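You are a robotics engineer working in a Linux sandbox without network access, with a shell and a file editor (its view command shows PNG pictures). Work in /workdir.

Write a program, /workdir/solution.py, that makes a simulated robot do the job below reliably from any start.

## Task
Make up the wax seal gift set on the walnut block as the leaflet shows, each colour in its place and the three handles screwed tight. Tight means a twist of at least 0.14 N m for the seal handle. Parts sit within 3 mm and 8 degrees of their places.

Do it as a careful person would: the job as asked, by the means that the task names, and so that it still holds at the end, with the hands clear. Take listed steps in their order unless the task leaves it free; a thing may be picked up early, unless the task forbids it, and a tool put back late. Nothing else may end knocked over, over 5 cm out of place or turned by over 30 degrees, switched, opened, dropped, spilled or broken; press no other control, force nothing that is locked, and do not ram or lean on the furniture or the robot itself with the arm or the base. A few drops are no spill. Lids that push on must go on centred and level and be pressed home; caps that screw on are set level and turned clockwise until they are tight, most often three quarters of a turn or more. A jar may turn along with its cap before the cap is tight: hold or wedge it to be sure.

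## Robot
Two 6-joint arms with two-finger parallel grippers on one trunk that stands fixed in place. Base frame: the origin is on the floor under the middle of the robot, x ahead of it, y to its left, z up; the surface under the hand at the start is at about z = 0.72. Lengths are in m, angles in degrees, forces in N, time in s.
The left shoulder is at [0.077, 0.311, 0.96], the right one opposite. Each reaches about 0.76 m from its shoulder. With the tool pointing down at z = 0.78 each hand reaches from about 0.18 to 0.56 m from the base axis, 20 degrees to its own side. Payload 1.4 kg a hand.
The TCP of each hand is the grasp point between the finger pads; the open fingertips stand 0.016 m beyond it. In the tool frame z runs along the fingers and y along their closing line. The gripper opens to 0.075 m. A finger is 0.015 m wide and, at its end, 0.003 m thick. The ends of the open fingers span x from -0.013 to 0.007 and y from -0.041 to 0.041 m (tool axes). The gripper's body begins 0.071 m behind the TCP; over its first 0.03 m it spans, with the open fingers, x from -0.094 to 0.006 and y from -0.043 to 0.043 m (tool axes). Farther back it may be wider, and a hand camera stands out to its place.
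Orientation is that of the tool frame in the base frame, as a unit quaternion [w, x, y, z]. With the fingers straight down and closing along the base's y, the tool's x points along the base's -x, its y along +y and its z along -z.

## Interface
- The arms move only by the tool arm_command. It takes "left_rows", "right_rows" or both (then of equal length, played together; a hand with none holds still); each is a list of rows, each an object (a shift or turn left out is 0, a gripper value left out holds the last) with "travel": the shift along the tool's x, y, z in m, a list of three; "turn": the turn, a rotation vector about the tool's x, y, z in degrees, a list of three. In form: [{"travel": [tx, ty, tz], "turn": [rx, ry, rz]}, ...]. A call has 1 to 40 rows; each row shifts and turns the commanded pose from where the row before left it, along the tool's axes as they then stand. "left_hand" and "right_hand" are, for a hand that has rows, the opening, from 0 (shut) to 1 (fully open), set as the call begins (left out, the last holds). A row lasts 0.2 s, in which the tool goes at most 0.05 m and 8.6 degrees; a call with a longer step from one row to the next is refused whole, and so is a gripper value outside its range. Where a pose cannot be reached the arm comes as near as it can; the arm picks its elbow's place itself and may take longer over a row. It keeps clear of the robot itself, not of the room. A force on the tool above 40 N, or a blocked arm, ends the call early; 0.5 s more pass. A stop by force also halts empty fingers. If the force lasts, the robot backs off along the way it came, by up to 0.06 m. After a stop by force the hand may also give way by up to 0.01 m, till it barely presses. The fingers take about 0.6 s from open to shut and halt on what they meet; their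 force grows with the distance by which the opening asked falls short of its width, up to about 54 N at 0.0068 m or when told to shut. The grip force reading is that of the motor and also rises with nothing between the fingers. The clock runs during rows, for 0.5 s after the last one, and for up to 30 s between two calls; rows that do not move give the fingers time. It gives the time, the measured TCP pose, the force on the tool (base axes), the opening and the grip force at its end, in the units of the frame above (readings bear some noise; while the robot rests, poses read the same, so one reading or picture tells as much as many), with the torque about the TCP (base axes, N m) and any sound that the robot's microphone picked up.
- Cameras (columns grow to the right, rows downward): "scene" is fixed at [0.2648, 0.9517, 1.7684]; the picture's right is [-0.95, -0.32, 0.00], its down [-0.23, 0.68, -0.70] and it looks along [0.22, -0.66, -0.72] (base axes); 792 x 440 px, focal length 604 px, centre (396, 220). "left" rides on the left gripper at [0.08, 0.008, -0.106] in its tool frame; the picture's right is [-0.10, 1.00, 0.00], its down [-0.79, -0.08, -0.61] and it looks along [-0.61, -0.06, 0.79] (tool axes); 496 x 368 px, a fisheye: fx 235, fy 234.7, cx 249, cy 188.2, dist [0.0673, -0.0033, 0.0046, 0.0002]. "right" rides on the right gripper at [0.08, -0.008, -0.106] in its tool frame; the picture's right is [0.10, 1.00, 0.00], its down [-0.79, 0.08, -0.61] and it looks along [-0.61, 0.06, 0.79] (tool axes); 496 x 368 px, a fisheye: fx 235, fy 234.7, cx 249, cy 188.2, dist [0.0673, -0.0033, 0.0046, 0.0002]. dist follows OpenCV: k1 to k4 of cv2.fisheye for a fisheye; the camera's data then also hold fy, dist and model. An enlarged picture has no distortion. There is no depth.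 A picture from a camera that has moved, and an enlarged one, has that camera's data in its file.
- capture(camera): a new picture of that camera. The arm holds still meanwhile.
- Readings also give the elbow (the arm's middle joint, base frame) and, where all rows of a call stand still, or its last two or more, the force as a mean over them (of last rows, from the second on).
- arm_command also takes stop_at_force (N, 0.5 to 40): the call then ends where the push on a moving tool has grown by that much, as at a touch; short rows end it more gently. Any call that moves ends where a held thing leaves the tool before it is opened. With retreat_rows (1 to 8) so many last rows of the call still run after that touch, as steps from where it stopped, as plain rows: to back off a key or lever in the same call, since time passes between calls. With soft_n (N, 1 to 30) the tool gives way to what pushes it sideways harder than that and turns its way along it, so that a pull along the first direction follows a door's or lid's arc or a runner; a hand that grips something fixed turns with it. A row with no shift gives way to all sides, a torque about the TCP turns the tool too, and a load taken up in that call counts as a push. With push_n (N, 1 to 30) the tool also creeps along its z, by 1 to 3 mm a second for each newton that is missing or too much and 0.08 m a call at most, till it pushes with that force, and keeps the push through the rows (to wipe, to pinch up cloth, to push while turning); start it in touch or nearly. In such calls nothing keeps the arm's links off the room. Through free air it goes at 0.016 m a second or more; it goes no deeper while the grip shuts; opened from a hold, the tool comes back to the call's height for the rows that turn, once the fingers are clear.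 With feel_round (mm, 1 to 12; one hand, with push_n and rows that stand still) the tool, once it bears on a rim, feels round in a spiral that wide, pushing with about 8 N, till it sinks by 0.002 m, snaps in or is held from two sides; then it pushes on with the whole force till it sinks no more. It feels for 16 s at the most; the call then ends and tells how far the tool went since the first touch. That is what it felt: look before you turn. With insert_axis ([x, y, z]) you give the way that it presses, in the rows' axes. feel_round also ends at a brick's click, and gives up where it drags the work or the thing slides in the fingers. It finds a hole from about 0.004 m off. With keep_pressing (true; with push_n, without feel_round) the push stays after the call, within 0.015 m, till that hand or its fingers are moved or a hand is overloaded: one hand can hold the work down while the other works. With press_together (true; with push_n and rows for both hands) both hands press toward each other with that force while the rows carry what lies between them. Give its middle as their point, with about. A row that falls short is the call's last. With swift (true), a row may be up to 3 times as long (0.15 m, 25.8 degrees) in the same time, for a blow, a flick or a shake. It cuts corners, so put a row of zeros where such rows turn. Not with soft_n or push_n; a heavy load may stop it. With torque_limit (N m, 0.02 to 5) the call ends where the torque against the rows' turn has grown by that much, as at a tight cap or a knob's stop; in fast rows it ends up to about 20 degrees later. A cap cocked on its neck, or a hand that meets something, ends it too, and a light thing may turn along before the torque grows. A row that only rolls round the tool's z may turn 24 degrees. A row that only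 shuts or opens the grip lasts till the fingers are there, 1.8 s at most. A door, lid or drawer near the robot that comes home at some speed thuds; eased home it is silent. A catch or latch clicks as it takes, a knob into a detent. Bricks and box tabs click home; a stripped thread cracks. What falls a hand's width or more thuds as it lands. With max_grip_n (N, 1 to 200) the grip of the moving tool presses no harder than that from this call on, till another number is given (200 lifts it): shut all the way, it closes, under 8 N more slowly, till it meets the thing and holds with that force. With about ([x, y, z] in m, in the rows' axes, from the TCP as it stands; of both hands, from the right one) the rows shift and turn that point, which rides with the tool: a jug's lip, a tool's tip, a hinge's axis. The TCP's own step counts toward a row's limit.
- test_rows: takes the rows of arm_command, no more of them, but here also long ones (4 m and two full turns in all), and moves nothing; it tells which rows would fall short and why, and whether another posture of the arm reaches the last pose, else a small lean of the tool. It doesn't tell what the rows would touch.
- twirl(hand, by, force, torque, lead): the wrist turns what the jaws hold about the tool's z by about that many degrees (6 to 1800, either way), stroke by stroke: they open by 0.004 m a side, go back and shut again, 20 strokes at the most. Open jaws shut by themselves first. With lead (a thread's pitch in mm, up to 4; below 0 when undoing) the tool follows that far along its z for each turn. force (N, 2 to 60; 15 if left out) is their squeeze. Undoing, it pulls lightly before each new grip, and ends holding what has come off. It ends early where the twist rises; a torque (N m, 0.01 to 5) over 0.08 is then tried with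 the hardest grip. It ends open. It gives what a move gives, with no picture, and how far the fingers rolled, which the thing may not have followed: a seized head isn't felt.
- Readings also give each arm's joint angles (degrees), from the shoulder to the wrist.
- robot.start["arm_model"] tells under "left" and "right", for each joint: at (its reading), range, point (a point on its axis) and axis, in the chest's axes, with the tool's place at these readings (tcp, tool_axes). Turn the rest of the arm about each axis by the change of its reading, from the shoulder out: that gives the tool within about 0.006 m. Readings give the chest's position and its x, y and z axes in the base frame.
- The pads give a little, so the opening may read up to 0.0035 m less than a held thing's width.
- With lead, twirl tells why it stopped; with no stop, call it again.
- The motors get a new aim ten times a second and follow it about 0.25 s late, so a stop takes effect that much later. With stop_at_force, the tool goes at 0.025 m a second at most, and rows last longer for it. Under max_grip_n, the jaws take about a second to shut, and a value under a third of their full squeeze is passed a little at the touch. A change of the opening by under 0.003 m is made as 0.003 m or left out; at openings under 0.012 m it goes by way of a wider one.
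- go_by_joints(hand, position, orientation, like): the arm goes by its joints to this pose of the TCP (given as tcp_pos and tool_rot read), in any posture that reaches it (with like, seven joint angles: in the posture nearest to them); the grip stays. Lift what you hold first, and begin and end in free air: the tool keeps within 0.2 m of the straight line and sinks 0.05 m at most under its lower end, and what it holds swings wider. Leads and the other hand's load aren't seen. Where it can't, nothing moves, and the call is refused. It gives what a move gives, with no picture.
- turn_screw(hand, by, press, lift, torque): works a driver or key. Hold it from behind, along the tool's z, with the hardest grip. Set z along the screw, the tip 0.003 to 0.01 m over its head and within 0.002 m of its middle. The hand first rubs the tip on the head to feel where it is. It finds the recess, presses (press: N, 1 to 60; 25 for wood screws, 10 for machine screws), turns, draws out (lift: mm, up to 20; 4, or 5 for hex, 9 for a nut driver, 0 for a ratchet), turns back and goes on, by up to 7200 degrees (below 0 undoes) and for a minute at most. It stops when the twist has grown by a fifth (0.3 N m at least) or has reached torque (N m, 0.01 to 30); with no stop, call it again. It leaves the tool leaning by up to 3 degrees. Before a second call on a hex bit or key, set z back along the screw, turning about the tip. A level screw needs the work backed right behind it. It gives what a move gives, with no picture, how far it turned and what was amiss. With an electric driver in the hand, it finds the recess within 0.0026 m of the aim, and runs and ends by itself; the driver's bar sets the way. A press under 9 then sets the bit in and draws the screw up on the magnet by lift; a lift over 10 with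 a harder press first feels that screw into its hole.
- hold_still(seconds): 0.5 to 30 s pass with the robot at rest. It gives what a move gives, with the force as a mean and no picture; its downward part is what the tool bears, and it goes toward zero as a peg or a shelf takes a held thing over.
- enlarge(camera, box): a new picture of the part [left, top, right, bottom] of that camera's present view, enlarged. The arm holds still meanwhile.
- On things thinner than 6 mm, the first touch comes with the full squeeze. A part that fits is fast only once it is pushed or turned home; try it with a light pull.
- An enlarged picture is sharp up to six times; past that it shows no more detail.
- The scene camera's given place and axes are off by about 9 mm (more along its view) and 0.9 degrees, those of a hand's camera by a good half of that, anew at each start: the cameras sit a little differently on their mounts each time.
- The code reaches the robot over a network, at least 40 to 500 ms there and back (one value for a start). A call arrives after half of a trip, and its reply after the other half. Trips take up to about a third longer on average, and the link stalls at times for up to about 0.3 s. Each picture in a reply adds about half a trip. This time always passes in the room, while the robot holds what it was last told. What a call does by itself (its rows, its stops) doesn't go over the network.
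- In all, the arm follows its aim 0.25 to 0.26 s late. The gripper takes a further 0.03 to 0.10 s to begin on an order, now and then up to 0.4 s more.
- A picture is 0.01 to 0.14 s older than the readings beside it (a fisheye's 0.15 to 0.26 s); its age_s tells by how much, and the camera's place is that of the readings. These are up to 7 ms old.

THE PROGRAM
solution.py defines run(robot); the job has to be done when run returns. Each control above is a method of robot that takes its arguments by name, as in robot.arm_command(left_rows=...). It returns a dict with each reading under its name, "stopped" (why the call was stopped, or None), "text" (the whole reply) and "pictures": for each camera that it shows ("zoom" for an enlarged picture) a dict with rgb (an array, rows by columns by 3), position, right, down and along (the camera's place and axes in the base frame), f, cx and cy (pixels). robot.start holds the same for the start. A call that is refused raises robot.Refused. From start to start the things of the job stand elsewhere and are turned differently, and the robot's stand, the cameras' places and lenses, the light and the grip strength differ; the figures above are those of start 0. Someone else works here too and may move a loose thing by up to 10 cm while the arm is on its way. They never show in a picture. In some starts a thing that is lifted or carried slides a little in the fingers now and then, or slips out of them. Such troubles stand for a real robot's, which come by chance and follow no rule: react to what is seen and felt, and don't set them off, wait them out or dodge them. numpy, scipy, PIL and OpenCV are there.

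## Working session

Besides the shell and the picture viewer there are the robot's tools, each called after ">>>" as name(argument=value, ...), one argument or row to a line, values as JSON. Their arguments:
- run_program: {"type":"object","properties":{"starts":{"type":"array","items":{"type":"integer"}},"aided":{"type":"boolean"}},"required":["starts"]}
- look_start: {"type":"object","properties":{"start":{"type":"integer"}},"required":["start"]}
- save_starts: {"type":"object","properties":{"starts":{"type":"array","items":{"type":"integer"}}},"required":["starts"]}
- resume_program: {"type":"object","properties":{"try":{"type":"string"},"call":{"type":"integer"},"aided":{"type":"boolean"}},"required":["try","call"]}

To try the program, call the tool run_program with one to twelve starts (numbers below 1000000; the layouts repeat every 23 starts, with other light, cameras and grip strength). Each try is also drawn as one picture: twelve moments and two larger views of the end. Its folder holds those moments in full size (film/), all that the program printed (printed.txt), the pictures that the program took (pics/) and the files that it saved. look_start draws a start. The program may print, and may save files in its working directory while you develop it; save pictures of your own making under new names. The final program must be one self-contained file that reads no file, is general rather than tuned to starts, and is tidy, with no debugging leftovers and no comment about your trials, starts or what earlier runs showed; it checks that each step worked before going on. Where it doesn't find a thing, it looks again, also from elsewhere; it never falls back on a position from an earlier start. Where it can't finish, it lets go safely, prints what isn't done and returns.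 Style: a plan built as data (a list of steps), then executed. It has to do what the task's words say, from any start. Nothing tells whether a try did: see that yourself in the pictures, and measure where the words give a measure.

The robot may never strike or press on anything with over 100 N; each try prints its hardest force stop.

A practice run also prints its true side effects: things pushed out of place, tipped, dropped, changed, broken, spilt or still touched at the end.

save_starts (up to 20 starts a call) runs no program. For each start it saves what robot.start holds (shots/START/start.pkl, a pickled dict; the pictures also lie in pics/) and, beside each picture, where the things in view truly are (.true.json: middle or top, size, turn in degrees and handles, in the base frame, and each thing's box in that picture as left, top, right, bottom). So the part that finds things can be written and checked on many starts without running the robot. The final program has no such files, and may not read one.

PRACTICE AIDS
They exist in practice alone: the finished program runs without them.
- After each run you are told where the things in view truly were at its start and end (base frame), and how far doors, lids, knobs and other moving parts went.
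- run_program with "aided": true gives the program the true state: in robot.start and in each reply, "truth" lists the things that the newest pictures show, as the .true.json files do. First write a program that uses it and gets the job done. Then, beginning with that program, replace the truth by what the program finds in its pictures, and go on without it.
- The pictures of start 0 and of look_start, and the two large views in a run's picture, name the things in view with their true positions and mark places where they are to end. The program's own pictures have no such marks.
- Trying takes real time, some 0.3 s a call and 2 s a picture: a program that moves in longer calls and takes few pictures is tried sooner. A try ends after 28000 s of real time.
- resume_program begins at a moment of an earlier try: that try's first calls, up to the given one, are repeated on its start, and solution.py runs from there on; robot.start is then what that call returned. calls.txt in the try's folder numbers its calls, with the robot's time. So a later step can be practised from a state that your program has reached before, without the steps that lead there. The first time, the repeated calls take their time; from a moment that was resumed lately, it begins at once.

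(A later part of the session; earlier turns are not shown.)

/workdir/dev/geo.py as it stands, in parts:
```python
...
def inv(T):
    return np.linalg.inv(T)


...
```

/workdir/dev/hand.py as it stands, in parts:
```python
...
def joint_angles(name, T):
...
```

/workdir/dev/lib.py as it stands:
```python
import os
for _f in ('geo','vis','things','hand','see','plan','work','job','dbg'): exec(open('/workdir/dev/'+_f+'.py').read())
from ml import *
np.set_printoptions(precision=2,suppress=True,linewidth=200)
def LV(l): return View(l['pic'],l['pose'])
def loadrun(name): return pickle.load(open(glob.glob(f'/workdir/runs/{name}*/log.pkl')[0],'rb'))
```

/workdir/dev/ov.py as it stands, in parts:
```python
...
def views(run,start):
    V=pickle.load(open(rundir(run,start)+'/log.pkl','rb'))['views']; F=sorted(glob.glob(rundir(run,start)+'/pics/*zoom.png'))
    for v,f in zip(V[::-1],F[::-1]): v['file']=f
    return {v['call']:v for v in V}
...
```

View /workdir/runs/023_start0/film.png

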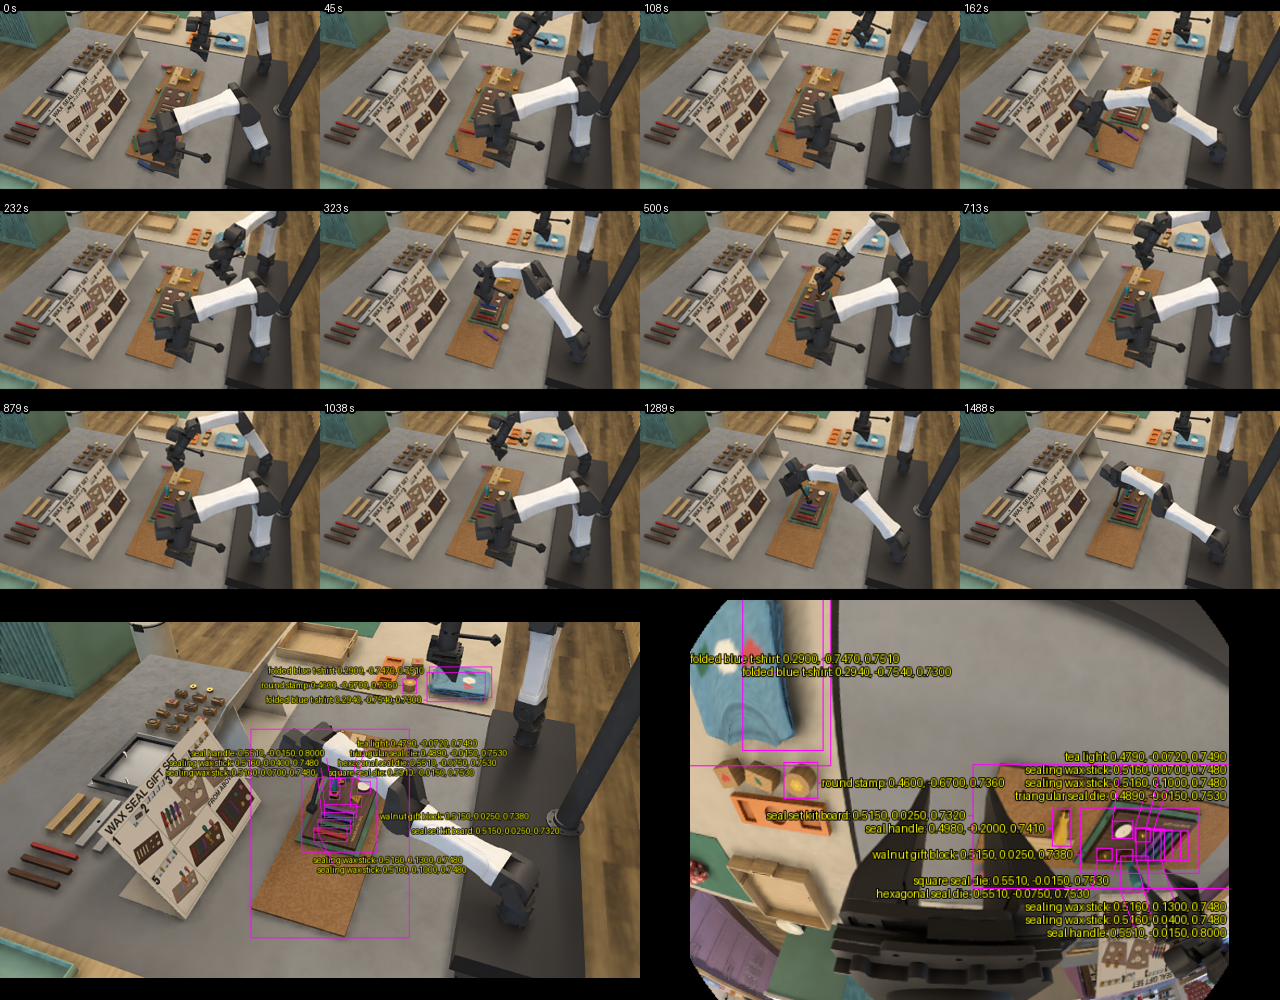

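```bash
cd /workdir/runs; sed -n 264,272p 023_start0/calls.txt | cut -c1-400; for s in 1 2 5; do echo == $s; awk '/STEP 12/{f=1} f' 023_start$s/trace.txt | grep -v "see \|anchor" | cut -c1-200 | head -64; done
```

```text
264 561.2 s arm_command
265 562.8 s arm_command
266 568.5 s arm_command
267 575.6 s arm_command
268 575.9 s enlarge
269 578.0 s arm_command
270 580.1 s arm_command
271 584.8 s arm_command
272 585.1 s enlarge
== 1
212  434 STEP 12 the teal handle tight on the square die cpu 97
214  436  take right cost 0.4 w27 open49 lean8 roll-0 skew0 room35
216  440  take right cost -1.2 w27 open49 lean8 roll-3 skew0 room39
219  446   shut w25.9 g26.3 F [-2.1, -0.6, 0.4]
221  447    fit teal handle q0.84 at [-165.  -162.2   23.4] t76.9 moved [ 3.7  1.  -0.6] [ 0.3  0.6 -1.2] TRUE[3 0 0] t75
221  447  put True [ 36.  -40.   14.2] r[  -0.   -0. -120.]
223  454    loc q0.60 shown0.11 [ 0.  -0.4  0.8] [-3.9  0.5 -0.1]
223  454    fit teal handle q0.69 at [ 30.5 -41.1  43.1] t0.7 moved [-0.5  0.3 -2.7] [ 0.  -0.3  0.1] TRUE[ 1 -1  0] t1
225  456    loc q0.58 shown0.18 [-0.1  0.5 -0.1] [ 0.7 -1.1  1.2]
225  456    fit teal handle q0.66 at [ 34.8 -40.7  22.4] t1.0 moved [ 0.2 -0.1 -4.4] [-0.   0.2 -0. ] TRUE[1 0 0] t2
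226  459   pressed [2.2 2.4 6.4] [ 0.7 -0.5  0.4] F [-1.3, -1.1, 3.2] M [-0.04, 0.09, -0.04] w25.9
227  459    loc q0.57 shown0.15 [ 0.1 -0.2 -0.2] [ 0.5 -0.3  0.7]
227  459    fit teal handle q0.66 at [ 39.5 -36.5  18.3] t1.9 moved [ 0.8 -0.5  3.2] [-0.   0.1 -0.1] TRUE[1 0 0] t2
229  460    loc q0.56 shown0.17 [-0.1  0.2 -0.2] [-0.9  0.1 -1.3]
229  460    fit teal handle q0.63 at [ 35.8 -39.1  19.4] t0.6 moved [-0.5  0.3  3.7] [0.1 0.1 0.1] TRUE[1 0 0] t1
230  463   pressed [-1.2  1.4  2.4] [0.3 0.1 0.9] F [-1.1, -1.6, 1.6] M [-0.06, 0.06, 0.01] w25.9
231  463    loc q0.48 shown0.14 [-0.  -0.6 -0.8] [-0.6 -1.7  1. ]
231  463    fit teal handle q0.64 at [ 34.7 -39.7  14.5] t1.1 moved [ 0.5 -0.2  6.6] [-0.1 -0.1 -0.1] TRUE[ 3 -1  0] t1
233  466  stroke right 138 lean45
235  474    loc q0.39 shown0.19 [ 0.1 -1.  -0.1] [ 1.5  0.1 -3. ]
235  474    fit square die q0.77 at [ 36.2 -39.8  -6.5] t1.0 moved [-0.3 -0.9 -0.3] [0.  0.3 0.3] TRUE[ 1  0 -1] t0
235  474    fit teal handle q0.76 at [ 36.3 -39.9  13.2] t1.7 moved [ 1.4  2.3 -0.2] [ 1.9 -1.1 -1.3] TRUE[0 1 1] t0
235  474   gap 3.7 astray 0.5 F [-0.2, -1.2, -1.1] M [0.0, 0.01, 0.02]
237  483    loc q0.32 shown0.00 [ 0.3 -0.2 -0.2] [-0.1  1.   0.3]
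237  483    fit square die q0.77 at [ 35.2 -40.5  -8.1] t1.2 moved [1.  0.7 0. ] [-0.7 -0.7 -1.3] TRUE[2 1 1] t0
237  483    fit teal handle q0.72 at [ 35.4 -40.7  12.4] t0.7 moved [-1.7 -0.8 -2.2] [-0.5  1.3  0.8] TRUE[2 0 2] t0
237  483   gap 4.5 astray 1.8 F [0.2, 0.2, -0.1] M [-0.01, 0.01, 0.0]
239  487   shut w25.9 g36.5 F [1.0, 0.0, -1.7]
240  494   pressed [-0.5 -1.1  4.5] [-0.6  0.4  0.8] F [-4.9, -3.5, 2.1] M [-0.05, 0.08, -0.01] w25.9
242  496    loc q0.46 shown0.20 [ 0.4 -0.6  0.5] [ 0.9  0.4 -1.9]
242  496    fit square die q0.74 at [ 35.7 -39.7  -6.5] t0.9 moved [-0.3 -0.9 -1.2] [-0.4  0.3  0.3] TRUE[ 1  0 -1] t0
242  496    fit teal handle q0.78 at [ 35.5 -39.8  13.5] t2.7 moved [1.9 3.1 2.1] [ 2.1 -1.4 -0.5] TRUE[0 1 0] t0
242  496   gap 4.0 astray 0.6 F [2.9, 1.3, 0.7] M [-0.06, 0.02, 0.02]
244  504   shut w25.6 g36.4 F [-0.5, 0.1, 0.1]
245  509   pressed [ 1.4 -3.   6.7] [-0.9 -0.4  0.9] F [-4.3, -3.7, 3.9] M [-0.08, -0.02, 0.05] w25.6
247  511    loc q0.45 shown0.20 [ 0.4 -0.7  0.3] [ 2.  -1.8 -1.6]
247  511    fit square die q0.77 at [ 35.8 -39.8  -6.7] t1.2 moved [-0.4 -1.1 -1.4] [-0.4  0.3  0.1] TRUE[ 0  0 -1] t0
247  511    fit teal handle q0.78 at [ 35.5 -39.7  12.9] t2.3 moved [1.8 2.9 2. ] [ 2.  -1.2 -0.4] TRUE[-1  1  1] t0
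247  511   gap 3.6 astray 0.7 F [-4.2, -2.3, 0.5] M [-0.08, -0.05, 0.03]
249  519   shut w25.9 g36.8 F [5.0, 2.5, 0.9]
250  524   pressed [-1.  -1.4  3.8] [-0.3  0.3  0.9] F [-4.8, -4.1, 1.7] M [-0.04, 0.02, 0.05] w25.9
252  526    loc q0.47 shown0.19 [ 0.4 -0.7  0.4] [ 0.4  0.7 -1.3]
252  526    fit square die q0.75 at [ 35.8 -39.6  -6.6] t1.2 moved [-0.5 -1.1 -2. ] [-0.5  0.5  0.2] TRUE[ 1  0 -1] t0
252  526    fit teal handle q0.77 at [ 35.5 -39.6  12.5] t2.9 moved [2.1 3.5 0.3] [ 2.4 -1.5 -0.6] TRUE[0 1 0] t0
252  526   gap 3.0 astray 0.8 F [-3.8, -3.2, -0.4] M [-0.06, -0.03, 0.01]
254  534   shut w25.6 g35.8 F [3.6, 0.8, 1.2]
255  539   pressed [ 0.7 -2.5  6.3] [-0.9 -0.7  0.7] F [-4.5, -4.4, 5.2] M [-0.07, 0.06, 0.06] w25.6
257  541    loc q0.45 shown0.19 [ 0.4 -0.8  0.5] [ 0.7  0.2 -1.5]
257  541    fit square die q0.75 at [ 35.9 -39.8  -6.8] t1.1 moved [-0.3 -1.1 -1.1] [-0.3  0.3  0. ] TRUE[ 1  0 -1] t0
257  541    fit teal handle q0.76 at [ 35.7 -39.7  11.9] t2.5 moved [1.8 3.  1.9] [ 2.1 -1.2 -0.4] TRUE[0 1 1] t0
257  541   gap 2.7 astray 0.6 F [-5.0, -3.3, 0.3] M [-0.06, -0.04, 0.0]
259  549   shut w25.9 g36.3 F [1.9, 0.8, -0.1]
260  554   pressed [-1.   0.8  2.8] [ 0.4 -0.   0.6] F [-3.2, -3.2, -0.3] M [-0.03, 0.06, 0.02] w25.9
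262  556    loc q0.45 shown0.19 [ 0.4 -0.8  0.3] [ 1.1 -0.4 -1.6]
262  556    fit square die q0.76 at [ 35.9 -39.8  -6.7] t1.2 moved [-0.4 -1.2 -1.7] [-0.3  0.3  0.1] TRUE[ 1  1 -1] t0
262  556    fit teal handle q0.75 at [ 35.6 -39.8  11.4] t2.5 moved [ 1.9  3.2 -0.2] [ 2.2 -1.4 -0.5] TRUE[0 2 0] t0
262  556   gap 2.2 astray 0.7 F [-2.8, -2.3, -0.2] M [0.03, -0.02, 0.04]
264  564   shut w25.6 g37.0 F [5.7, 1.2, -0.8]
265  569   pressed [-0.8  0.5  2.1] [ 0.4 -0.1  0.6] F [-4.9, -4.3, 1.7] M [0.03, 0.01, 0.06] w25.6
267  571    loc q0.44 shown0.20 [ 0.4 -0.8  0.4] [ 1.1 -0.4 -1.4]
267  571    fit square die q0.77 at [ 35.8 -40.   -6.7] t1.2 moved [-0.3 -1.2 -2.3] [-0.5  0.1  0.1] TRUE[ 1  0 -1] t0
267  571    fit teal handle q0.76 at [ 35.5 -40.   11. ] t2.4 moved [ 1.8  3.1 -0. ] [ 2.1 -1.3 -0.4] TRUE[0 1 1] t0
267  571   gap 1.7 astray 0.9 F [-1.1, -1.4, 1.1] M [0.01, 0.03, -0.01]
269  579   shut w25.2 g36.8 F [5.0, 0.5, 0.7]
== 2
229  478 STEP 12 the teal handle tight on the square die cpu 110
232  488  take right cost 9.7 w27 open39 lean41 roll5 skew0 room46
234  502  take right cost 8.2 w27 open39 lean40 roll1 skew0 room43
237  517   shut w25.4 g26.7 F [3.0, -0.1, 2.3]
239  519    fit teal handle q0.65 at [ 111.3 -287.9   29.8] t95.2 moved [-2.6 -0.8 -0.5] [-1.  -0.3 -1.6] TRUE[3 4 0] t95
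239  519  put False [-214.2 -339.6    0.8] r[ 94.4 -50.2  54.2]
241  526    fit teal handle q0.65 at [-214.1 -336.    44.2] t101.5 moved [-0.  -0.4 -0.2] [-0.1  0.1  0.1] TRUE[ 6  0 -2] t102
243  530   pressed [-0.4 -0.8  0.9] [ 0.3 -0.1 -0.6] F [-1.3, -0.1, 1.2] M [0.03, 0.02, -0.02] w25.4
247  538  take right cost 0.2 w27 open49 lean33 roll0 skew0 room39
249  544  take right cost -1.2 w27 open49 lean27 roll-1 skew0 room33
252  550   shut w25.4 g26.6 F [1.0, -0.4, -0.5]
254  551    fit teal handle q0.91 at [-214.8 -335.4   25.9] t86.4 moved [-0.5 -2.  -0.8] [ 0.4 -0.1 -1.1] TRUE[6 4 0] t84
254  551  put True [ 36.  -40.   14.2] r[  -0.   -0. -108.]
257  562    loc q0.47 shown0.15 [-0.2  0.  -0.1] [-1.1 -1.7  1.2]
257  562    fit teal handle q0.83 at [ 33.3 -43.8  43.2] t0.2 moved [ 0.7 -0.3  1.4] [-0.  -0.1 -0. ] TRUE[ 2  1 -1] t2
259  564    loc q0.56 shown0.21 [-0.  0. -0.] [ 0.6 -0.3  0.4]
259  564    fit teal handle q0.74 at [ 36.5 -42.1  21.4] t0.7 moved [-0.2  0.1 -0.7] [ 0.  -0.1 -0. ] TRUE[ 1  1 -1] t1
260  566   pressed [3.4 4.2 8. ] [ 1.4 -0.8  0.6] F [-0.5, -0.4, 4.0] M [-0.07, 0.11, 0.01] w25.4
261  566    loc q0.58 shown0.19 [ 0.3 -0.1  0.2] [-0.6  1.8  0.8]
261  566    fit teal handle q0.68 at [ 37.1 -40.4  20.3] t6.8 moved [-8.2  2.5 -0.4] [-0.9 -2.7 -0.2] TRUE[ 1  0 -1] t7
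263  568    loc q0.56 shown0.17 [-0.2  0.1  0. ] [-0.4  1.2 -1.6]
263  568    fit teal handle q0.65 at [ 36.8 -41.7  19.4] t4.8 moved [-4.7  1.2 -1.4] [-0.4 -1.3  0.1] TRUE[1 1 0] t5
264  570   pressed [1.7 3.4 7.2] [ 0.8 -1.1  0.5] F [-2.5, -1.3, 3.8] M [-0.04, 0.03, 0.0] w25.4
265  570    loc q0.47 shown0.13 [ 0.1 -0.  -0.1] [0.2 0.8 1.6]
265  570    fit teal handle q0.75 at [ 37.7 -38.9  20.2] t3.7 moved [-4.6  1.4 -4.4] [-0.3 -1.1 -0. ] TRUE[0 0 0] t4
267  572    loc q0.44 shown0.12 [ 0.3  0.3 -0.3] [ 1.   2.1 -2.4]
267  572    fit teal handle q0.74 at [ 37.3 -36.5  19.6] t0.3 moved [-0.1 -0.1 -1. ] [0.  0.1 0.1] TRUE[ 1 -4  1] t1
268  576   pressed [1.3 1.5 4.9] [ 0.7 -0.6  0. ] F [-1.9, -1.0, 4.2] M [-0.08, 0.06, 0.0] w25.4
269  576    loc q0.48 shown0.09 [0.8 0.3 0.3] [-2.5  0.9  0.2]
269  576    fit teal handle q0.68 at [ 34.7 -36.9  16.6] t0.6 moved [-0.9  0.2  1.8] [-0.1 -0.2  0. ] TRUE[ 3 -5  2] t2
271  578    loc q0.42 shown0.11 [-0.7 -0.5 -0.2] [ 1.  -0.6 -0.8]
271  578    fit teal handle q0.68 at [ 36.1 -41.   18.9] t1.1 moved [-0.3  0.1  3.8] [-0.1 -0.1 -0. ] TRUE[ 2 -5  1] t2
272  582   pressed [0.  0.1 0.9] [0.1 0.  0.1] F [-1.9, 0.0, 3.1] M [-0.05, 0.08, -0.07] w25.4
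273  582    loc q0.38 shown0.12 [ 1.   0.2 -0. ] [ 0.  -0.2  0.9]
273  582    fit teal handle q0.69 at [ 36.9 -35.3  13.2] t4.9 moved [ 3.7 -1.4  5.9] [ 0.4  1.2 -0. ] TRUE[ 1 -4  1] t2
275  585  stroke left 144 lean55
278  598    loc q0.11 shown0.00 [-0.5 -0.6 -0.6] [-1.1 -0.7 -1.3]
278  598    fit square die q0.05 at [ 36.1 -40.   -6.5] t1.5 moved [ 0.3  1.5 -1.1] [ 0.4 -0.1  0.3] TRUE[ 1  0 -1] t0
278  598    fit teal handle q0.05 at [ 36.8 -40.3  16.1] t0.7 moved [-0.8 -1.9 -0.5] [-1.1  0.4  1.6] TRUE[ 0  0 -2] t0
278  598 SETBACK the teal handle has come off
278  598 RECOVER
280  601   ! left F [ 2.   0.4 -1.5]  left hand out of reach, approached as far as the arm can: row 2 (row 2: the arm can't take that pose from this posture; short by 0.008 m and 0.0 degrees)
280  601 STEP 12 the teal handle tight on the square die cpu 140
282  606    loc q0.16 shown0.00 [ 0.9  1.  -0.4] [ 0.8 -0.8 -4.5]
284  611    loc q0.36 shown0.75 [-0.1 -0.2  0. ] [ 0.   1.2 -1.9]
286  616    loc q0.37 shown0.14 [ 0.5 -0.7  0.2] [-3.7 -1.5 -1. ]
288  618    loc q0.34 shown0.00 [-0.4 -0.4 -0.3] [-1.4  1.5 -2.5]
290  622    loc q0.30 shown0.00 [-0.  -0.3 -0.2] [-1.6 -1.6 -1.1]
296  633    loc q0.34 shown0.00 [-0.1 -0.3  0. ] [ 0.  -1.7  1.2]
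299  640    loc q0.40 shown0.41 [-0.4 -0.1 -0.2] [-0.   0.1  0.1]
305  650    loc q0.40 shown0.43 [ 0.1 -0.5 -0. ] [-1.4  2.5  0.4]
308  661    loc q0.25 shown0.00 [ 0.  -0.6 -0.4] [-3.7  0.1  0.6]
310  664    loc q0.34 shown0.00 [ 0.1 -0.5 -0.3] [-0.5  0.  -2. ]
312  668    loc q0.28 shown0.00 [ 1.  -0.9  0.7] [-1.8 -0.5 -1.8]
314  670    loc q0.33 shown0.00 [ 0.2 -0.5 -0.2] [-0.4  1.1 -2.3]
316  674    loc q0.41 shown0.19 [ 0.  -0.6 -0.3] [-4.  -1.7  0.7]
318  676    loc q0.33 shown0.00 [ 0.1 -0.6 -0.3] [-0.9  1.6 -2. ]
320  681    loc q0.31 shown0.00 [-0.1 -0.2  0.1] [-2.  -1.5 -0.9]
326  691    loc q0.36 shown0.43 [-0.5 -0.1  0. ] [-0.3 -1.4  1.3]
328  694    loc q0.46 shown0.20 [ 0. -0. -0.] [-0.   2.7  0.6]
335  708    loc q0.38 shown0.31 [ 0.  -0.2  0.2] [-0.5  1.9 -0.2]
340  722    loc q0.36 shown0.57 [-0.3  0.   0.1] [-2.  -0.3 -0.7]
342  725    loc q0.42 shown0.23 [ 0.2 -0.4  0.1] [-3.  -0.1 -0.2]
342  725  take left cost 0.0 w27 open49 lean52 roll8 skew0 room45
== 5
232  466 STEP 12 the teal handle tight on the square die cpu 125
234  470  take right cost 7.1 w27 open39 lean25 roll6 skew0 room18
236  487    loc q0.38 shown0.09 [0.2 0.3 0.3] [2.3 2.7 2.8]
236  487  take right cost 4.2 w27 open33 lean25 roll7 skew0 room19
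239  492   shut w25.8 g27.9 F [4.6, -1.2, 2.3]
241  494    loc q0.47 shown0.22 [ 0.3 -0.  -0.3] [-0.4 -1.5 -1.6]
241  494    fit teal handle q0.58 at [  80.7 -182.8   32. ] t84.2 moved [-0.6 -1.8  0.9] [-0.3  0.1 -0.4] TRUE[ 0  0 -1] t84
241  494  put True [ 36.  -40.   14.2] r[  0.   0. 126.]
243  501    loc q0.43 shown0.14 [ 0.4 -0.7  0.9] [-2.7  0.2  1.6]
243  501    fit teal handle q0.59 at [ 34.4 -37.9  44.6] t1.2 moved [ 0.   0.3 -3.3] [ 0.2 -0.2 -0.4] TRUE[ 3 -1 -2] t1
245  503    loc q0.39 shown0.13 [ 0.1 -0.2  0.3] [-1.2  0.6  1.1]
245  503    fit teal handle q0.55 at [ 35.2 -39.   22.3] t0.9 moved [ 0.1  0.  -0.9] [ 0.  -0.  -0.2] TRUE[ 4 -1 -4] t1
246  506   pressed [ 0.8 -0.9  8.6] [-1.1 -1.4 -0.4] F [-1.4, -0.9, 4.7] M [0.06, 0.09, 0.0] w25.8
247  506    loc q0.46 shown0.12 [-0.1  0.3 -0. ] [0.8 0.9 2.1]
247  506    fit teal handle q0.59 at [ 37.5 -40.2  22. ] t0.5 moved [ 1.4  1.5 -3.4] [-0.3  0.3 -0. ] TRUE[ 3 -3 -5] t1
249  507    loc q0.46 shown0.12 [ 0.   0.2 -0.2] [ 0.5 -1.5 -0.8]
249  507    fit teal handle q0.60 at [ 36.7 -41.   22.7] t0.5 moved [ 0.1  0.1 -0.6] [ 0.  -0.  -0.1] TRUE[ 3 -3 -4] t1
250  510   pressed [ 0.4 -0.8  9.6] [-1.8 -1.6 -0.3] F [-0.5, -0.3, 4.2] M [0.04, 0.06, 0.02] w25.8
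251  510    loc q0.46 shown0.11 [ 0.  -0.4  0.3] [-0.6  0.5  1.4]
251  510    fit teal handle q0.60 at [ 37.2 -41.3  22.6] t1.4 moved [0.8 0.9 0.6] [-0.3  0.2  0.1] TRUE[ 4 -2 -4] t2
253  511    loc q0.45 shown0.11 [ 0.   0.4 -0.1] [ 0.2  0.9 -0.8]
253  511    fit teal handle q0.62 at [ 36.5 -39.9  23.2] t0.7 moved [0.1 0.1 0.4] [-0.   0.  -0.1] TRUE[ 4 -4 -5] t2
254  516   pressed [ 1.2 -0.5 10.2] [-1.1 -1.7 -0.1] F [0.3, 0.3, 5.2] M [0.05, 0.06, 0.03] w25.8
255  516    loc q0.47 shown0.11 [ 0. -0.  0.] [-0.   0.5  2.2]
255  516    fit teal handle q0.64 at [ 38.3 -40.3  23.8] t0.8 moved [ 1.1  0.8 -3.7] [-0.2  0.3  0.1] TRUE[ 4 -4 -5] t1
257  517    loc q0.46 shown0.11 [-0.   0.1 -0.2] [ 0.5 -0.7 -1.1]
257  517    fit teal handle q0.64 at [ 36.9 -41.3  23.7] t0.5 moved [0.1 0.2 0.3] [ 0.  -0.1 -0.1] TRUE[ 3 -4 -5] t2
258  522   pressed [ 1.5 -0.3 11.2] [-1.7 -1.4  0.2] F [-2.3, -4.0, 6.0] M [0.04, 0.07, 0.02] w25.8
259  522    loc q0.45 shown0.11 [ 0.   0.1 -0. ] [-0.2  1.1  2.1]
259  522    fit teal handle q0.66 at [ 38.4 -40.5  24.9] t1.5 moved [ 0.5  0.4 -0.3] [-0.1  0.2  0.1] TRUE[ 4 -4 -6] t3
259  522 SETBACK the teal handle does not go in
259  522 RECOVER
260  523  put False [-189.6  -18.2  -19.7] r[ 78.  -41.5  61.5]
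262  542    fit teal handle q0.72 at [-187.1  -19.    21.3] t83.1 moved [ 0.2 -0.  -0. ] [-0.   0.1  0. ] TRUE[ 2 -3  2] t82
264  546   pressed [-0.2 -0.2 -0.8] [0.  0.1 0. ] F [-1.2, -1.7, 1.2] M [-0.02, 0.0, 0.0] w25.8
268  551 STEP 12 the teal handle tight on the square die cpu 155
270  556  take right cost 1.1 w27 open49 lean29 roll1 skew0 room27
272  563  take right cost -0.3 w27 open49 lean28 roll-1 skew0 room25
275  569   shut w25.5 g26.1 F [0.3, 0.4, 0.7]
277  571    fit teal handle q0.87 at [-192.3  -21.1   20.9] t87.0 moved [-1.2  2.8  0.3] [ 0.1  0.  -2.2] TRUE[ 1 -2  3] t83
277  571  put True [ 36.  -40.   14.2] r[  -0.   -0. -126.]
280  581    loc q0.54 shown0.14 [ 0.1 -0.2 -0.1] [-3.  -1.7  1.2]
280  581    fit teal handle q0.85 at [ 33.3 -42.2  45.2] t1.2 moved [ 1.2 -0.6  3.3] [-0.2 -0.5 -0.1] TRUE[ 2  0 -1] t3
282  583    loc q0.55 shown0.23 [ 0.   0.1 -0. ] [ 0.9  0.  -0.3]
282  583    fit teal handle q0.79 at [ 35.5 -39.5  21.9] t0.2 moved [ 0.   0.  -2.5] [ 0.   0.1 -0. ] TRUE[ 1 -1  0] t2
283  585   pressed [3.2 2.4 5.8] [ 0.8 -1.1  0.4] F [-1.2, -0.1, 3.4] M [-0.02, 0.04, -0.04] w25.5
284  585    loc q0.52 shown0.21 [ 0.3 -0.5  0.8] [-0.1  0.2 -0.2]
284  585    fit teal handle q0.76 at [ 38.3 -38.6  16.9] t1.2 moved [-2.3  2.   3. ] [-0.9 -1.1 -0.1] TRUE[0 2 1] t1
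286  587    loc q0.54 shown0.21 [-0.2  0.6 -0.6] [-1.   2.2 -0.6]
286  587    fit teal handle q0.77 at [ 35.9 -40.8  19. ] t2.1 moved [-1.3  0.4 -3.6] [0.2 0.1 0.2] TRUE[1 0 0] t1
287  589   pressed [0.1 0.2 1.7] [ 0.1  0.  -0.1] F [-1.0, -0.2, 3.0] M [-0.06, 0.07, -0.06] w25.5
288  589    loc q0.57 shown0.19 [0.  0.1 0. ] [ 0.6 -0.1  1.6]
288  589    fit teal handle q0.67 at [ 36.  -41.1  14.5] t1.2 moved [-1.1  0.5  0.4] [-0.2 -0.5 -0. ] TRUE[2 0 0] t1
290  593  stroke right 156 lean15
292  601    loc q0.31 shown0.00 [ 0.  -1.3 -0.1] [-2.5 -0.7 -0.5]
292  601    fit square die q0.76 at [ 36.  -39.6  -6. ] t0.9 moved [-0.7 -0.5  0.4] [-0.2  0.6  0.8] TRUE[ 1 -1 -1] t0
292  601    fit teal handle q0.71 at [ 36.4 -39.9  13.2] t0.7 moved [ 1.2  1.  -1.9] [ 1.3 -1.3 -1.8] TRUE[0 0 1] t0
292  601   gap 3.2 astray 0.7 F [4.1, 1.1, -0.3] M [-0.01, 0.02, -0.02]
294  611    loc q0.39 shown0.28 [-0.1  0.7  0.6] [-2.5 -4.9 -1.5]
294  611    fit square die q0.63 at [ 36.3 -41.4  -6.3] t9.1 moved [9.1 1.2 0.7] [ 0.5 -3.3  0.3] TRUE[ 0  3 -1] t0
294  611    fit teal handle q0.71 at [ 36.6 -44.2  13.2] t0.8 moved [-9.9 -1.  -1.9] [-0.8  6.6  1.1] TRUE[0 4 1] t0
294  611   gap 3.8 astray 5.0 F [-2.9, -2.3, -0.5] M [0.0, -0.03, -0.01]
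296  615   shut w25.3 g37.3 F [4.2, 2.2, 3.3]
297  621   pressed [-0.5 -0.9  4.8] [ 0.  -0.1  0.6] F [-4.8, -1.7, 2.0] M [-0.06, 0.03, 0.04] w25.3
```

```bash
cd /workdir/dev; cat ov.py; OMP_NUM_THREADS=1 python3 ov.py 23 0 259,261,263,268,272,657 3 520
```

```text
"""ov.py RUN START calls [cols width]: overlays"""
from lib import *
from PIL import Image, ImageDraw
def rundir(run,start): return glob.glob(f'/workdir/runs/{int(run):03d}_start{start}')[0]
def views(run,start):
    V=pickle.load(open(rundir(run,start)+'/log.pkl','rb'))['views']; F=sorted(glob.glob(rundir(run,start)+'/pics/*zoom.png'))
    for v,f in zip(V[::-1],F[::-1]): v['file']=f
    return {v['call']:v for v in V}
def getview(run,start,r):
    f=r['file']
    return View(dict(rgb=np.array(Image.open(f).convert('RGB')),f=r['f'],cx=r['centre'][0]+.5,cy=r['centre'][1]+.5),r['pose'])
if __name__=='__main__':
    run,start=sys.argv[1:3]; V=views(run,start); ims=[]; calls=[]
    for a in sys.argv[3].split(','):
        lo,hi=map(int,(a+'-'+a).split('-')[:2]); calls+=[c for c in V if lo<=c<=hi]
    for c in calls:
        r=V[c]; v=getview(run,start,r)
        im=Image.fromarray(overlay(v,[(FIXTURE,HERE,(0,255,255))]*('loc' in r)+[(PARTS[n].form.shape,T,(255,0,255)) for n,T,q in r['items']]))
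        ImageDraw.Draw(im).text((3,15),'call %d'%c,fill=(255,255,0)); ims.append(np.array(im))
    mont(ims,cols=int(sys.argv[4]) if len(sys.argv)>4 else 3,w=int(sys.argv[5]) if len(sys.argv)>5 else None)
```

View /tmp/m.png

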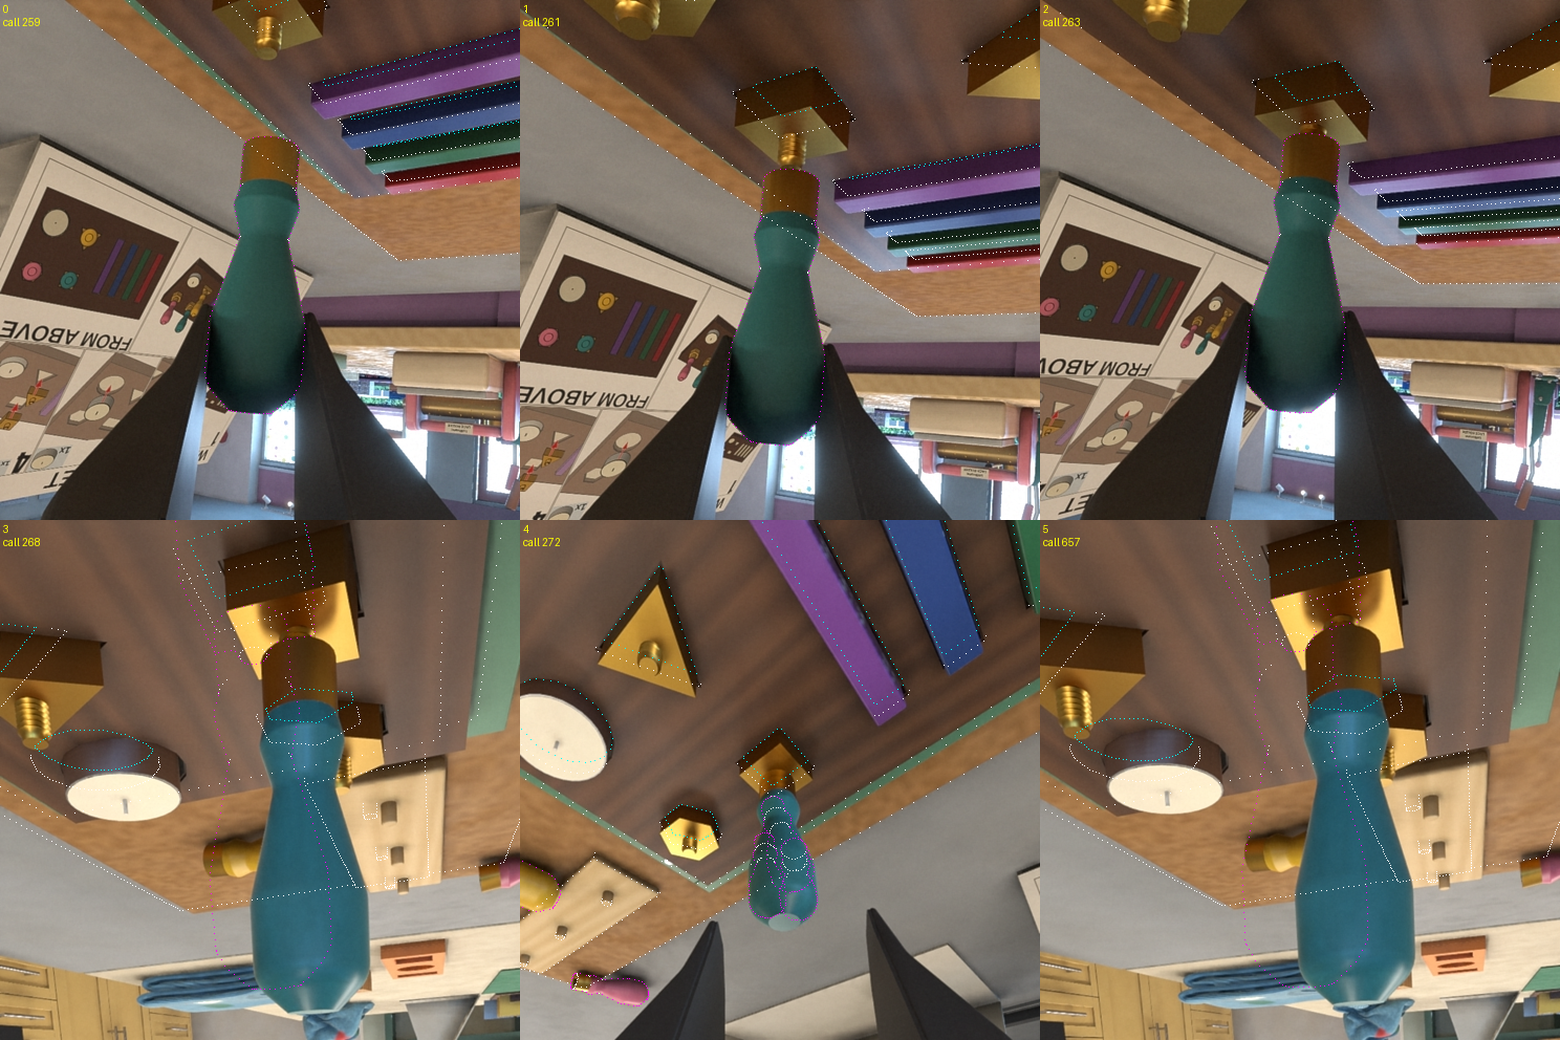

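```bash
cd /workdir/dev; cat > c46.py <<'E'
from ov import *
np.set_printoptions(precision=1,suppress=True,linewidth=200)
for s,cs in ((0,(263,268,657)),(2,(278,)),(1,(235,237)),(5,(292,294))):
    V=views(23,s)
    for c in cs:
        r=V[c]; print(s,c,r['hand'],'joints',r['joints'],'mine',joint_angles(r['hand'],r['reading']),'bias',r['bias'],'read',r['reading'][:3,3]*1000, 'base',inv(r['base'])[:3,3]*1000)
E
python3 c46.py; cd ../runs; awk '/^269 /{f=1} f' 023_start1/trace.txt | grep -v "see \|anchor\|loc " | cut -c1-200 | head -70
```

```text
0 263 right joints [23.2, 47.6, 0.0, 86.1, 4.0, 63.8, -19.5] mine [ 23.2  47.5  86.3   3.8  26.3 -19.5] bias [-4.9  0.3 -0.6 -2.2  0.4 -5.1] read [548.5 -25.1 814.5] base [551.7 -15.1 747.8]
0 268 left joints [21.7, 70.8, 0.0, 29.9, 61.2, 33.8, -74.1] mine [-21.7  70.5  30.5  60.9 -56.2  74. ] bias [ 0.   0.5 -0.7  4.  -2.7 -1. ] read [549.1 -18.5 865.2] base [497.9  13.9 751.3]
0 657 left joints [22.0, 70.9, 0.0, 29.1, 61.5, 33.9, -73.8] mine [-22.   71.1  28.7  61.8 -56.2  73.9] bias [-0.1  0.7 -0.9  4.1 -2.7 -1.1] read [548.7 -21.4 867.7] base [498.2  13.2 751.3]
2 278 left joints [14.8, 75.4, 0.0, 17.7, 77.3, 33.5, -69.4] mine [-14.8  75.8  17.   77.7 -56.6  69.5] bias [ 2.6 -0.5 -0.1 -3.9  2.8  3.8] read [553.8  49.2 873.4] base [544.7 107.7 748.7]
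1 235 right joints [38.5, 67.8, 0.0, 29.4, 67.0, 130.9, 70.5] mine [ 38.5  67.7  29.7  66.9 -40.8  70.5] bias [-1.4  0.9 -1.   1.  -1.8 -2. ] read [548.3 -10.4 866.2] base [526.1   8.9 746.8]
1 237 right joints [20.5, 75.1, 0.0, 14.5, 75.7, 45.5, -67.8] mine [ 20.5  73.   18.8  73.3  44.5 -67.7] bias [-1.4  0.9 -1.   1.  -1.8 -2. ] read [553.8 -22.  871.4] base [526.1   8.9 746.8]
5 292 right joints [21.1, 66.5, 0.0, 24.3, 81.9, 104.1, 77.4] mine [ 21.1  66.5  24.3  82.  -14.   77.4] bias [-3.2  0.1 -0.8  2.2 -0.2 -3.3] read [ 553.4 -108.2  876.9] base [ 522.6 -101.4  753.3]
5 294 right joints [20.4, 67.2, 0.0, 22.2, 82.7, 75.6, -72.2] mine [ 20.4  66.9  22.8  82.4  14.4 -72.2] bias [-3.2  0.1 -0.8  2.2 -0.2 -3.3] read [ 554.5 -114.8  879.4] base [ 522.6 -101.4  753.3]
269  579   shut w25.2 g36.8 F [5.0, 0.5, 0.7]
270  584   pressed [ 0.2 -1.5  5.2] [-0.5 -0.5  0.5] F [-5.1, -4.0, 3.1] M [-0.07, -0.01, 0.03] w25.2
272  586    fit square die q0.76 at [ 35.8 -39.9  -6.8] t1.2 moved [-0.3 -1.2 -2.1] [-0.4  0.1  0. ] TRUE[ 1  0 -1] t0
272  586    fit teal handle q0.74 at [ 35.5 -40.   10.4] t3.5 moved [2.3 4.1 0.6] [ 2.8 -1.6 -0.6] TRUE[0 1 1] t0
272  586   gap 1.2 astray 0.8 F [2.6, 3.7, -0.7] M [-0.09, 0.0, 0.02]
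274  594   shut w25.6 g37.6 F [2.3, 1.3, 0.0]
275  599   pressed [ 0.2 -1.8  5.6] [-0.6 -0.5  0.4] F [-2.2, -1.8, 4.1] M [-0.12, 0.06, -0.02] w25.6
277  601    fit square die q0.75 at [ 35.5 -40.3  -6.7] t1.1 moved [-0.2 -1.1  0.3] [-0.7 -0.3  0.1] TRUE[ 2  0 -1] t0
277  601    fit teal handle q0.74 at [ 35.3 -40.4  10.1] t2.6 moved [1.7 3.1 1.1] [ 2.1 -1.2 -0.4] TRUE[0 1 0] t0
277  601   gap 0.8 astray 0.8 F [-0.2, 0.6, 0.8] M [-0.09, 0.01, -0.01]
279  609   shut w25.6 g36.4 F [-4.2, -1.2, -0.9]
280  614   pressed [-0.1 -0.3  3.3] [ 0.2 -0.2  0.8] F [-4.4, -4.8, 2.4] M [-0.03, -0.01, 0.04] w25.6
282  616    fit square die q0.76 at [ 35.8 -40.   -6.7] t1.2 moved [-0.3 -1.1 -2.3] [-0.5  0.1  0.1] TRUE[ 1  0 -1] t0
282  616    fit teal handle q0.75 at [ 35.5 -39.9   9.7] t2.4 moved [1.8 3.  0.1] [ 2.  -1.2 -0.4] TRUE[0 1 1] t0
282  616   gap 0.4 astray 0.9 F [-4.5, -3.4, -0.1] M [-0.03, 0.01, 0.01]
284  624   shut w25.2 g36.7 F [0.1, 0.0, 0.1]
285  629   pressed [ 0.2 -1.7  4.9] [-0.6 -0.3  0.8] F [-4.5, -4.0, 2.7] M [-0.05, 0.01, 0.08] w25.2
287  631    fit square die q0.77 at [ 35.8 -39.9  -6.8] t1.2 moved [-0.3 -1.2 -2. ] [-0.4  0.1  0. ] TRUE[ 1  1 -1] t0
287  631    fit teal handle q0.72 at [ 35.5 -39.9   9.1] t2.6 moved [1.8 3.3 0.3] [ 2.2 -1.3 -0.5] TRUE[0 2 0] t0
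287  631   gap -0.1 astray 0.8 F [1.2, 1.1, 0.0] M [-0.05, 0.02, 0.04]
289  639   shut w25.6 g37.1 F [-0.1, -0.3, -0.5]
290  645   pressed [-0.8  1.3  2.5] [0.1 0.3 1.1] F [-5.2, -3.7, 2.2] M [0.07, -0.02, 0.26] w25.6
292  647    fit square die q0.76 at [ 35.7 -39.9  -6.7] t1.1 moved [-0.3 -1.1 -2.4] [-0.5  0.1  0.1] TRUE[ 2  1 -1] t0
292  647    fit teal handle q0.73 at [ 35.5 -39.9   8.8] t2.3 moved [1.8 2.9 0.4] [ 2.  -1.2 -0.5] TRUE[0 2 1] t0
292  647   gap -0.5 astray 1.0 F [-2.9, -1.8, 0.3] M [0.03, 0.01, 0.04]
294  655   shut w25.2 g37.2 F [-5.7, -1.8, 1.0]
295  656   ! right F [-5.8 -2.  -0.2] stopped in row 4 (right hand): the torque grew by the amount asked; the commanded pose is now the measured one stopped in row 4 (right hand): the torque grew by t
295  656   pressed [ 4.7 -7.2  4.4] [  0.2  -2.1 126.8] F [-5.8, -2.0, -0.2] M [0.03, 0.01, -0.04] w25.6
297  658    fit square die q0.83 at [ 35.5 -41.   -6.3] t1.0 moved [ 1.  -0.1  1. ] [-0.5 -1.3  0.5] TRUE[ 1  1 -1] t0
297  658    fit teal handle q0.73 at [ 35.6 -41.5   9.3] t1.7 moved [-2.7 -0.2 -0.9] [-0.1  1.6 -0.3] TRUE[2 0 0] t0
297  658   gap -0.3 astray 1.2 F [-1.8, 0.8, 0.8] M [0.02, -0.02, 0.0]
299  662   shut w25.2 g36.5 F [1.0, 0.3, 0.9]
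300  667   pressed [ 5.1 -4.   5.1] [-1.3 -0.8  0.9] F [-2.0, -5.3, 1.5] M [-0.05, 0.02, 0.31] w24.5
302  669    fit square die q0.76 at [ 35.7 -39.8  -6.6] t1.0 moved [-0.3 -0.9 -2.7] [-0.5  0.2  0.2] TRUE[ 1  0 -1] t0
302  669    fit teal handle q0.75 at [ 35.4 -39.8   8.9] t3.1 moved [ 2.   3.5 -1. ] [ 2.3 -1.4 -0.6] TRUE[-1  1  1] t0
302  669   gap -0.5 astray 1.0 F [2.2, 1.9, -0.4] M [-0.06, -0.01, 0.04]
304  677   shut w25.6 g36.6 F [5.6, 0.6, 0.8]
305  682   pressed [-0.3 -1.8  2.6] [-1.  0.  1.] F [3.5, 4.8, 4.5] M [-0.02, 0.08, 0.25] w25.6
307  684    fit square die q0.75 at [ 35.7 -39.8  -6.5] t0.9 moved [-0.3 -0.9 -2.9] [-0.5  0.3  0.3] TRUE[ 1  0 -1] t0
307  684    fit teal handle q0.75 at [ 35.4 -39.7   9. ] t2.5 moved [1.9 2.9 0.6] [ 1.9 -1.2 -0.5] TRUE[-1  1  1] t0
307  684   gap -0.5 astray 1.0 F [-3.2, -2.2, -0.1] M [-0.01, -0.03, -0.01]
309  692   shut w25.6 g35.6 F [3.9, 0.9, 2.2]
310  697   pressed [ 5.  -3.9  5.6] [-1.4 -1.   0.8] F [-1.9, -5.2, 2.9] M [-0.03, -0.03, 0.33] w24.5
312  699    fit square die q0.75 at [ 35.7 -39.8  -6.6] t0.9 moved [-0.3 -0.9 -2.7] [-0.5  0.2  0.2] TRUE[ 0  0 -1] t0
312  699    fit teal handle q0.77 at [ 35.5 -39.8   9. ] t2.4 moved [1.7 2.8 0.4] [ 1.8 -1.1 -0.5] TRUE[-1  1  1] t0
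312  699   gap -0.4 astray 1.0 F [1.5, 0.7, -0.4] M [-0.02, -0.07, 0.0]
314  707   shut w25.6 g37.3 F [4.3, 1.6, -1.0]
315  712   pressed [-1.1 -0.8  1.7] [-0.6  0.6  1.8] F [-3.9, -3.9, 1.2] M [-0.01, 0.03, 0.26] w25.2
317  714    fit square die q0.76 at [ 35.7 -39.8  -6.6] t0.9 moved [-0.2 -0.8 -2.8] [-0.5  0.2  0.2] TRUE[ 0  0 -1] t0
317  714    fit teal handle q0.75 at [ 35.5 -39.9   9. ] t2.5 moved [1.7 2.9 0.1] [ 1.9 -1.2 -0.4] TRUE[-1  1  1] t0
317  714   gap -0.4 astray 1.0 F [-3.1, -2.7, -0.1] M [0.02, -0.01, -0.01]
319  722   shut w25.6 g36.3 F [-5.4, -1.1, 0.8]
320  723   ! right F [-5.  -0.5  0.3] stopped in row 4 (right hand): the torque grew by the amount asked; the commanded pose is now the measured one stopped in row 4 (right hand): the torque grew by t
320  723   pressed [ 4.1 -7.7  4.9] [  0.3  -1.8 129.7] F [-5.0, -0.5, 0.3] M [0.06, -0.04, -0.03] w25.6
322  724    fit square die q0.78 at [ 35.7 -41.1  -6.1] t1.0 moved [ 1.  -0.1  2.2] [-0.4 -1.3  0.7] TRUE[ 0  1 -1] t0
322  724    fit teal handle q0.76 at [ 35.7 -41.7   9.7] t1.6 moved [-2.6 -0.4 -0.7] [-0.2  1.4 -0.1] TRUE[1 1 0] t0
322  724   gap -0.1 astray 1.5 F [3.4, 0.9, 0.1] M [-0.03, 0.0, -0.03]
324  728   shut w25.6 g36.3 F [4.9, 1.8, 2.1]
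325  734   ! right F [0.2 0.6 0.7] stopped in row 24 (right hand): the held thing left the tool; the commanded pose is now the measured one stopped in row 24 (right hand): the held thing left the tool
325  734   pressed [ 3.8 -1.2  3. ] [-0.4 -0.8 -0.1] F [0.2, 0.6, 0.7] M [-0.04, -0.03, 0.01] w0.0
327  735    fit square die q0.19 at [ 35.9 -40.1  -8.8] t3.7 moved [ 3.2  1.9 -2.6] [ 0.4 -0.8 -2. ] TRUE[-1  6  6] t27
327  735    fit teal handle q0.06 at [ 36.4 -41.1   6.2] t3.2 moved [-4.7  1.   0. ] [ 0.5  3.  -1. ] TRUE[-8 23  3] t27
327  735 SETBACK the teal handle has come off
327  735 RECOVER
329  739 STEP 12 the teal handle tight on the square die cpu 110
331  743  take left cost 2.3 w27 open49 lean35 roll17 skew0 room15
334  755  take left cost 1.9 w27 open33 lean36 roll7 skew0 room13
337  762   shut w25.9 g26.6 F [3.3, -0.6, 0.8]
339  763    fit teal handle q0.68 at [ 28.3 -31.   39.5] t74.3 moved [0.9 5.  0.1] [-0.1 -0.3 -1.9] TRUE[6 3 7] t76
339  763  put True [ 36.  -40.   14.2] r[  0.   0. 132.]
```

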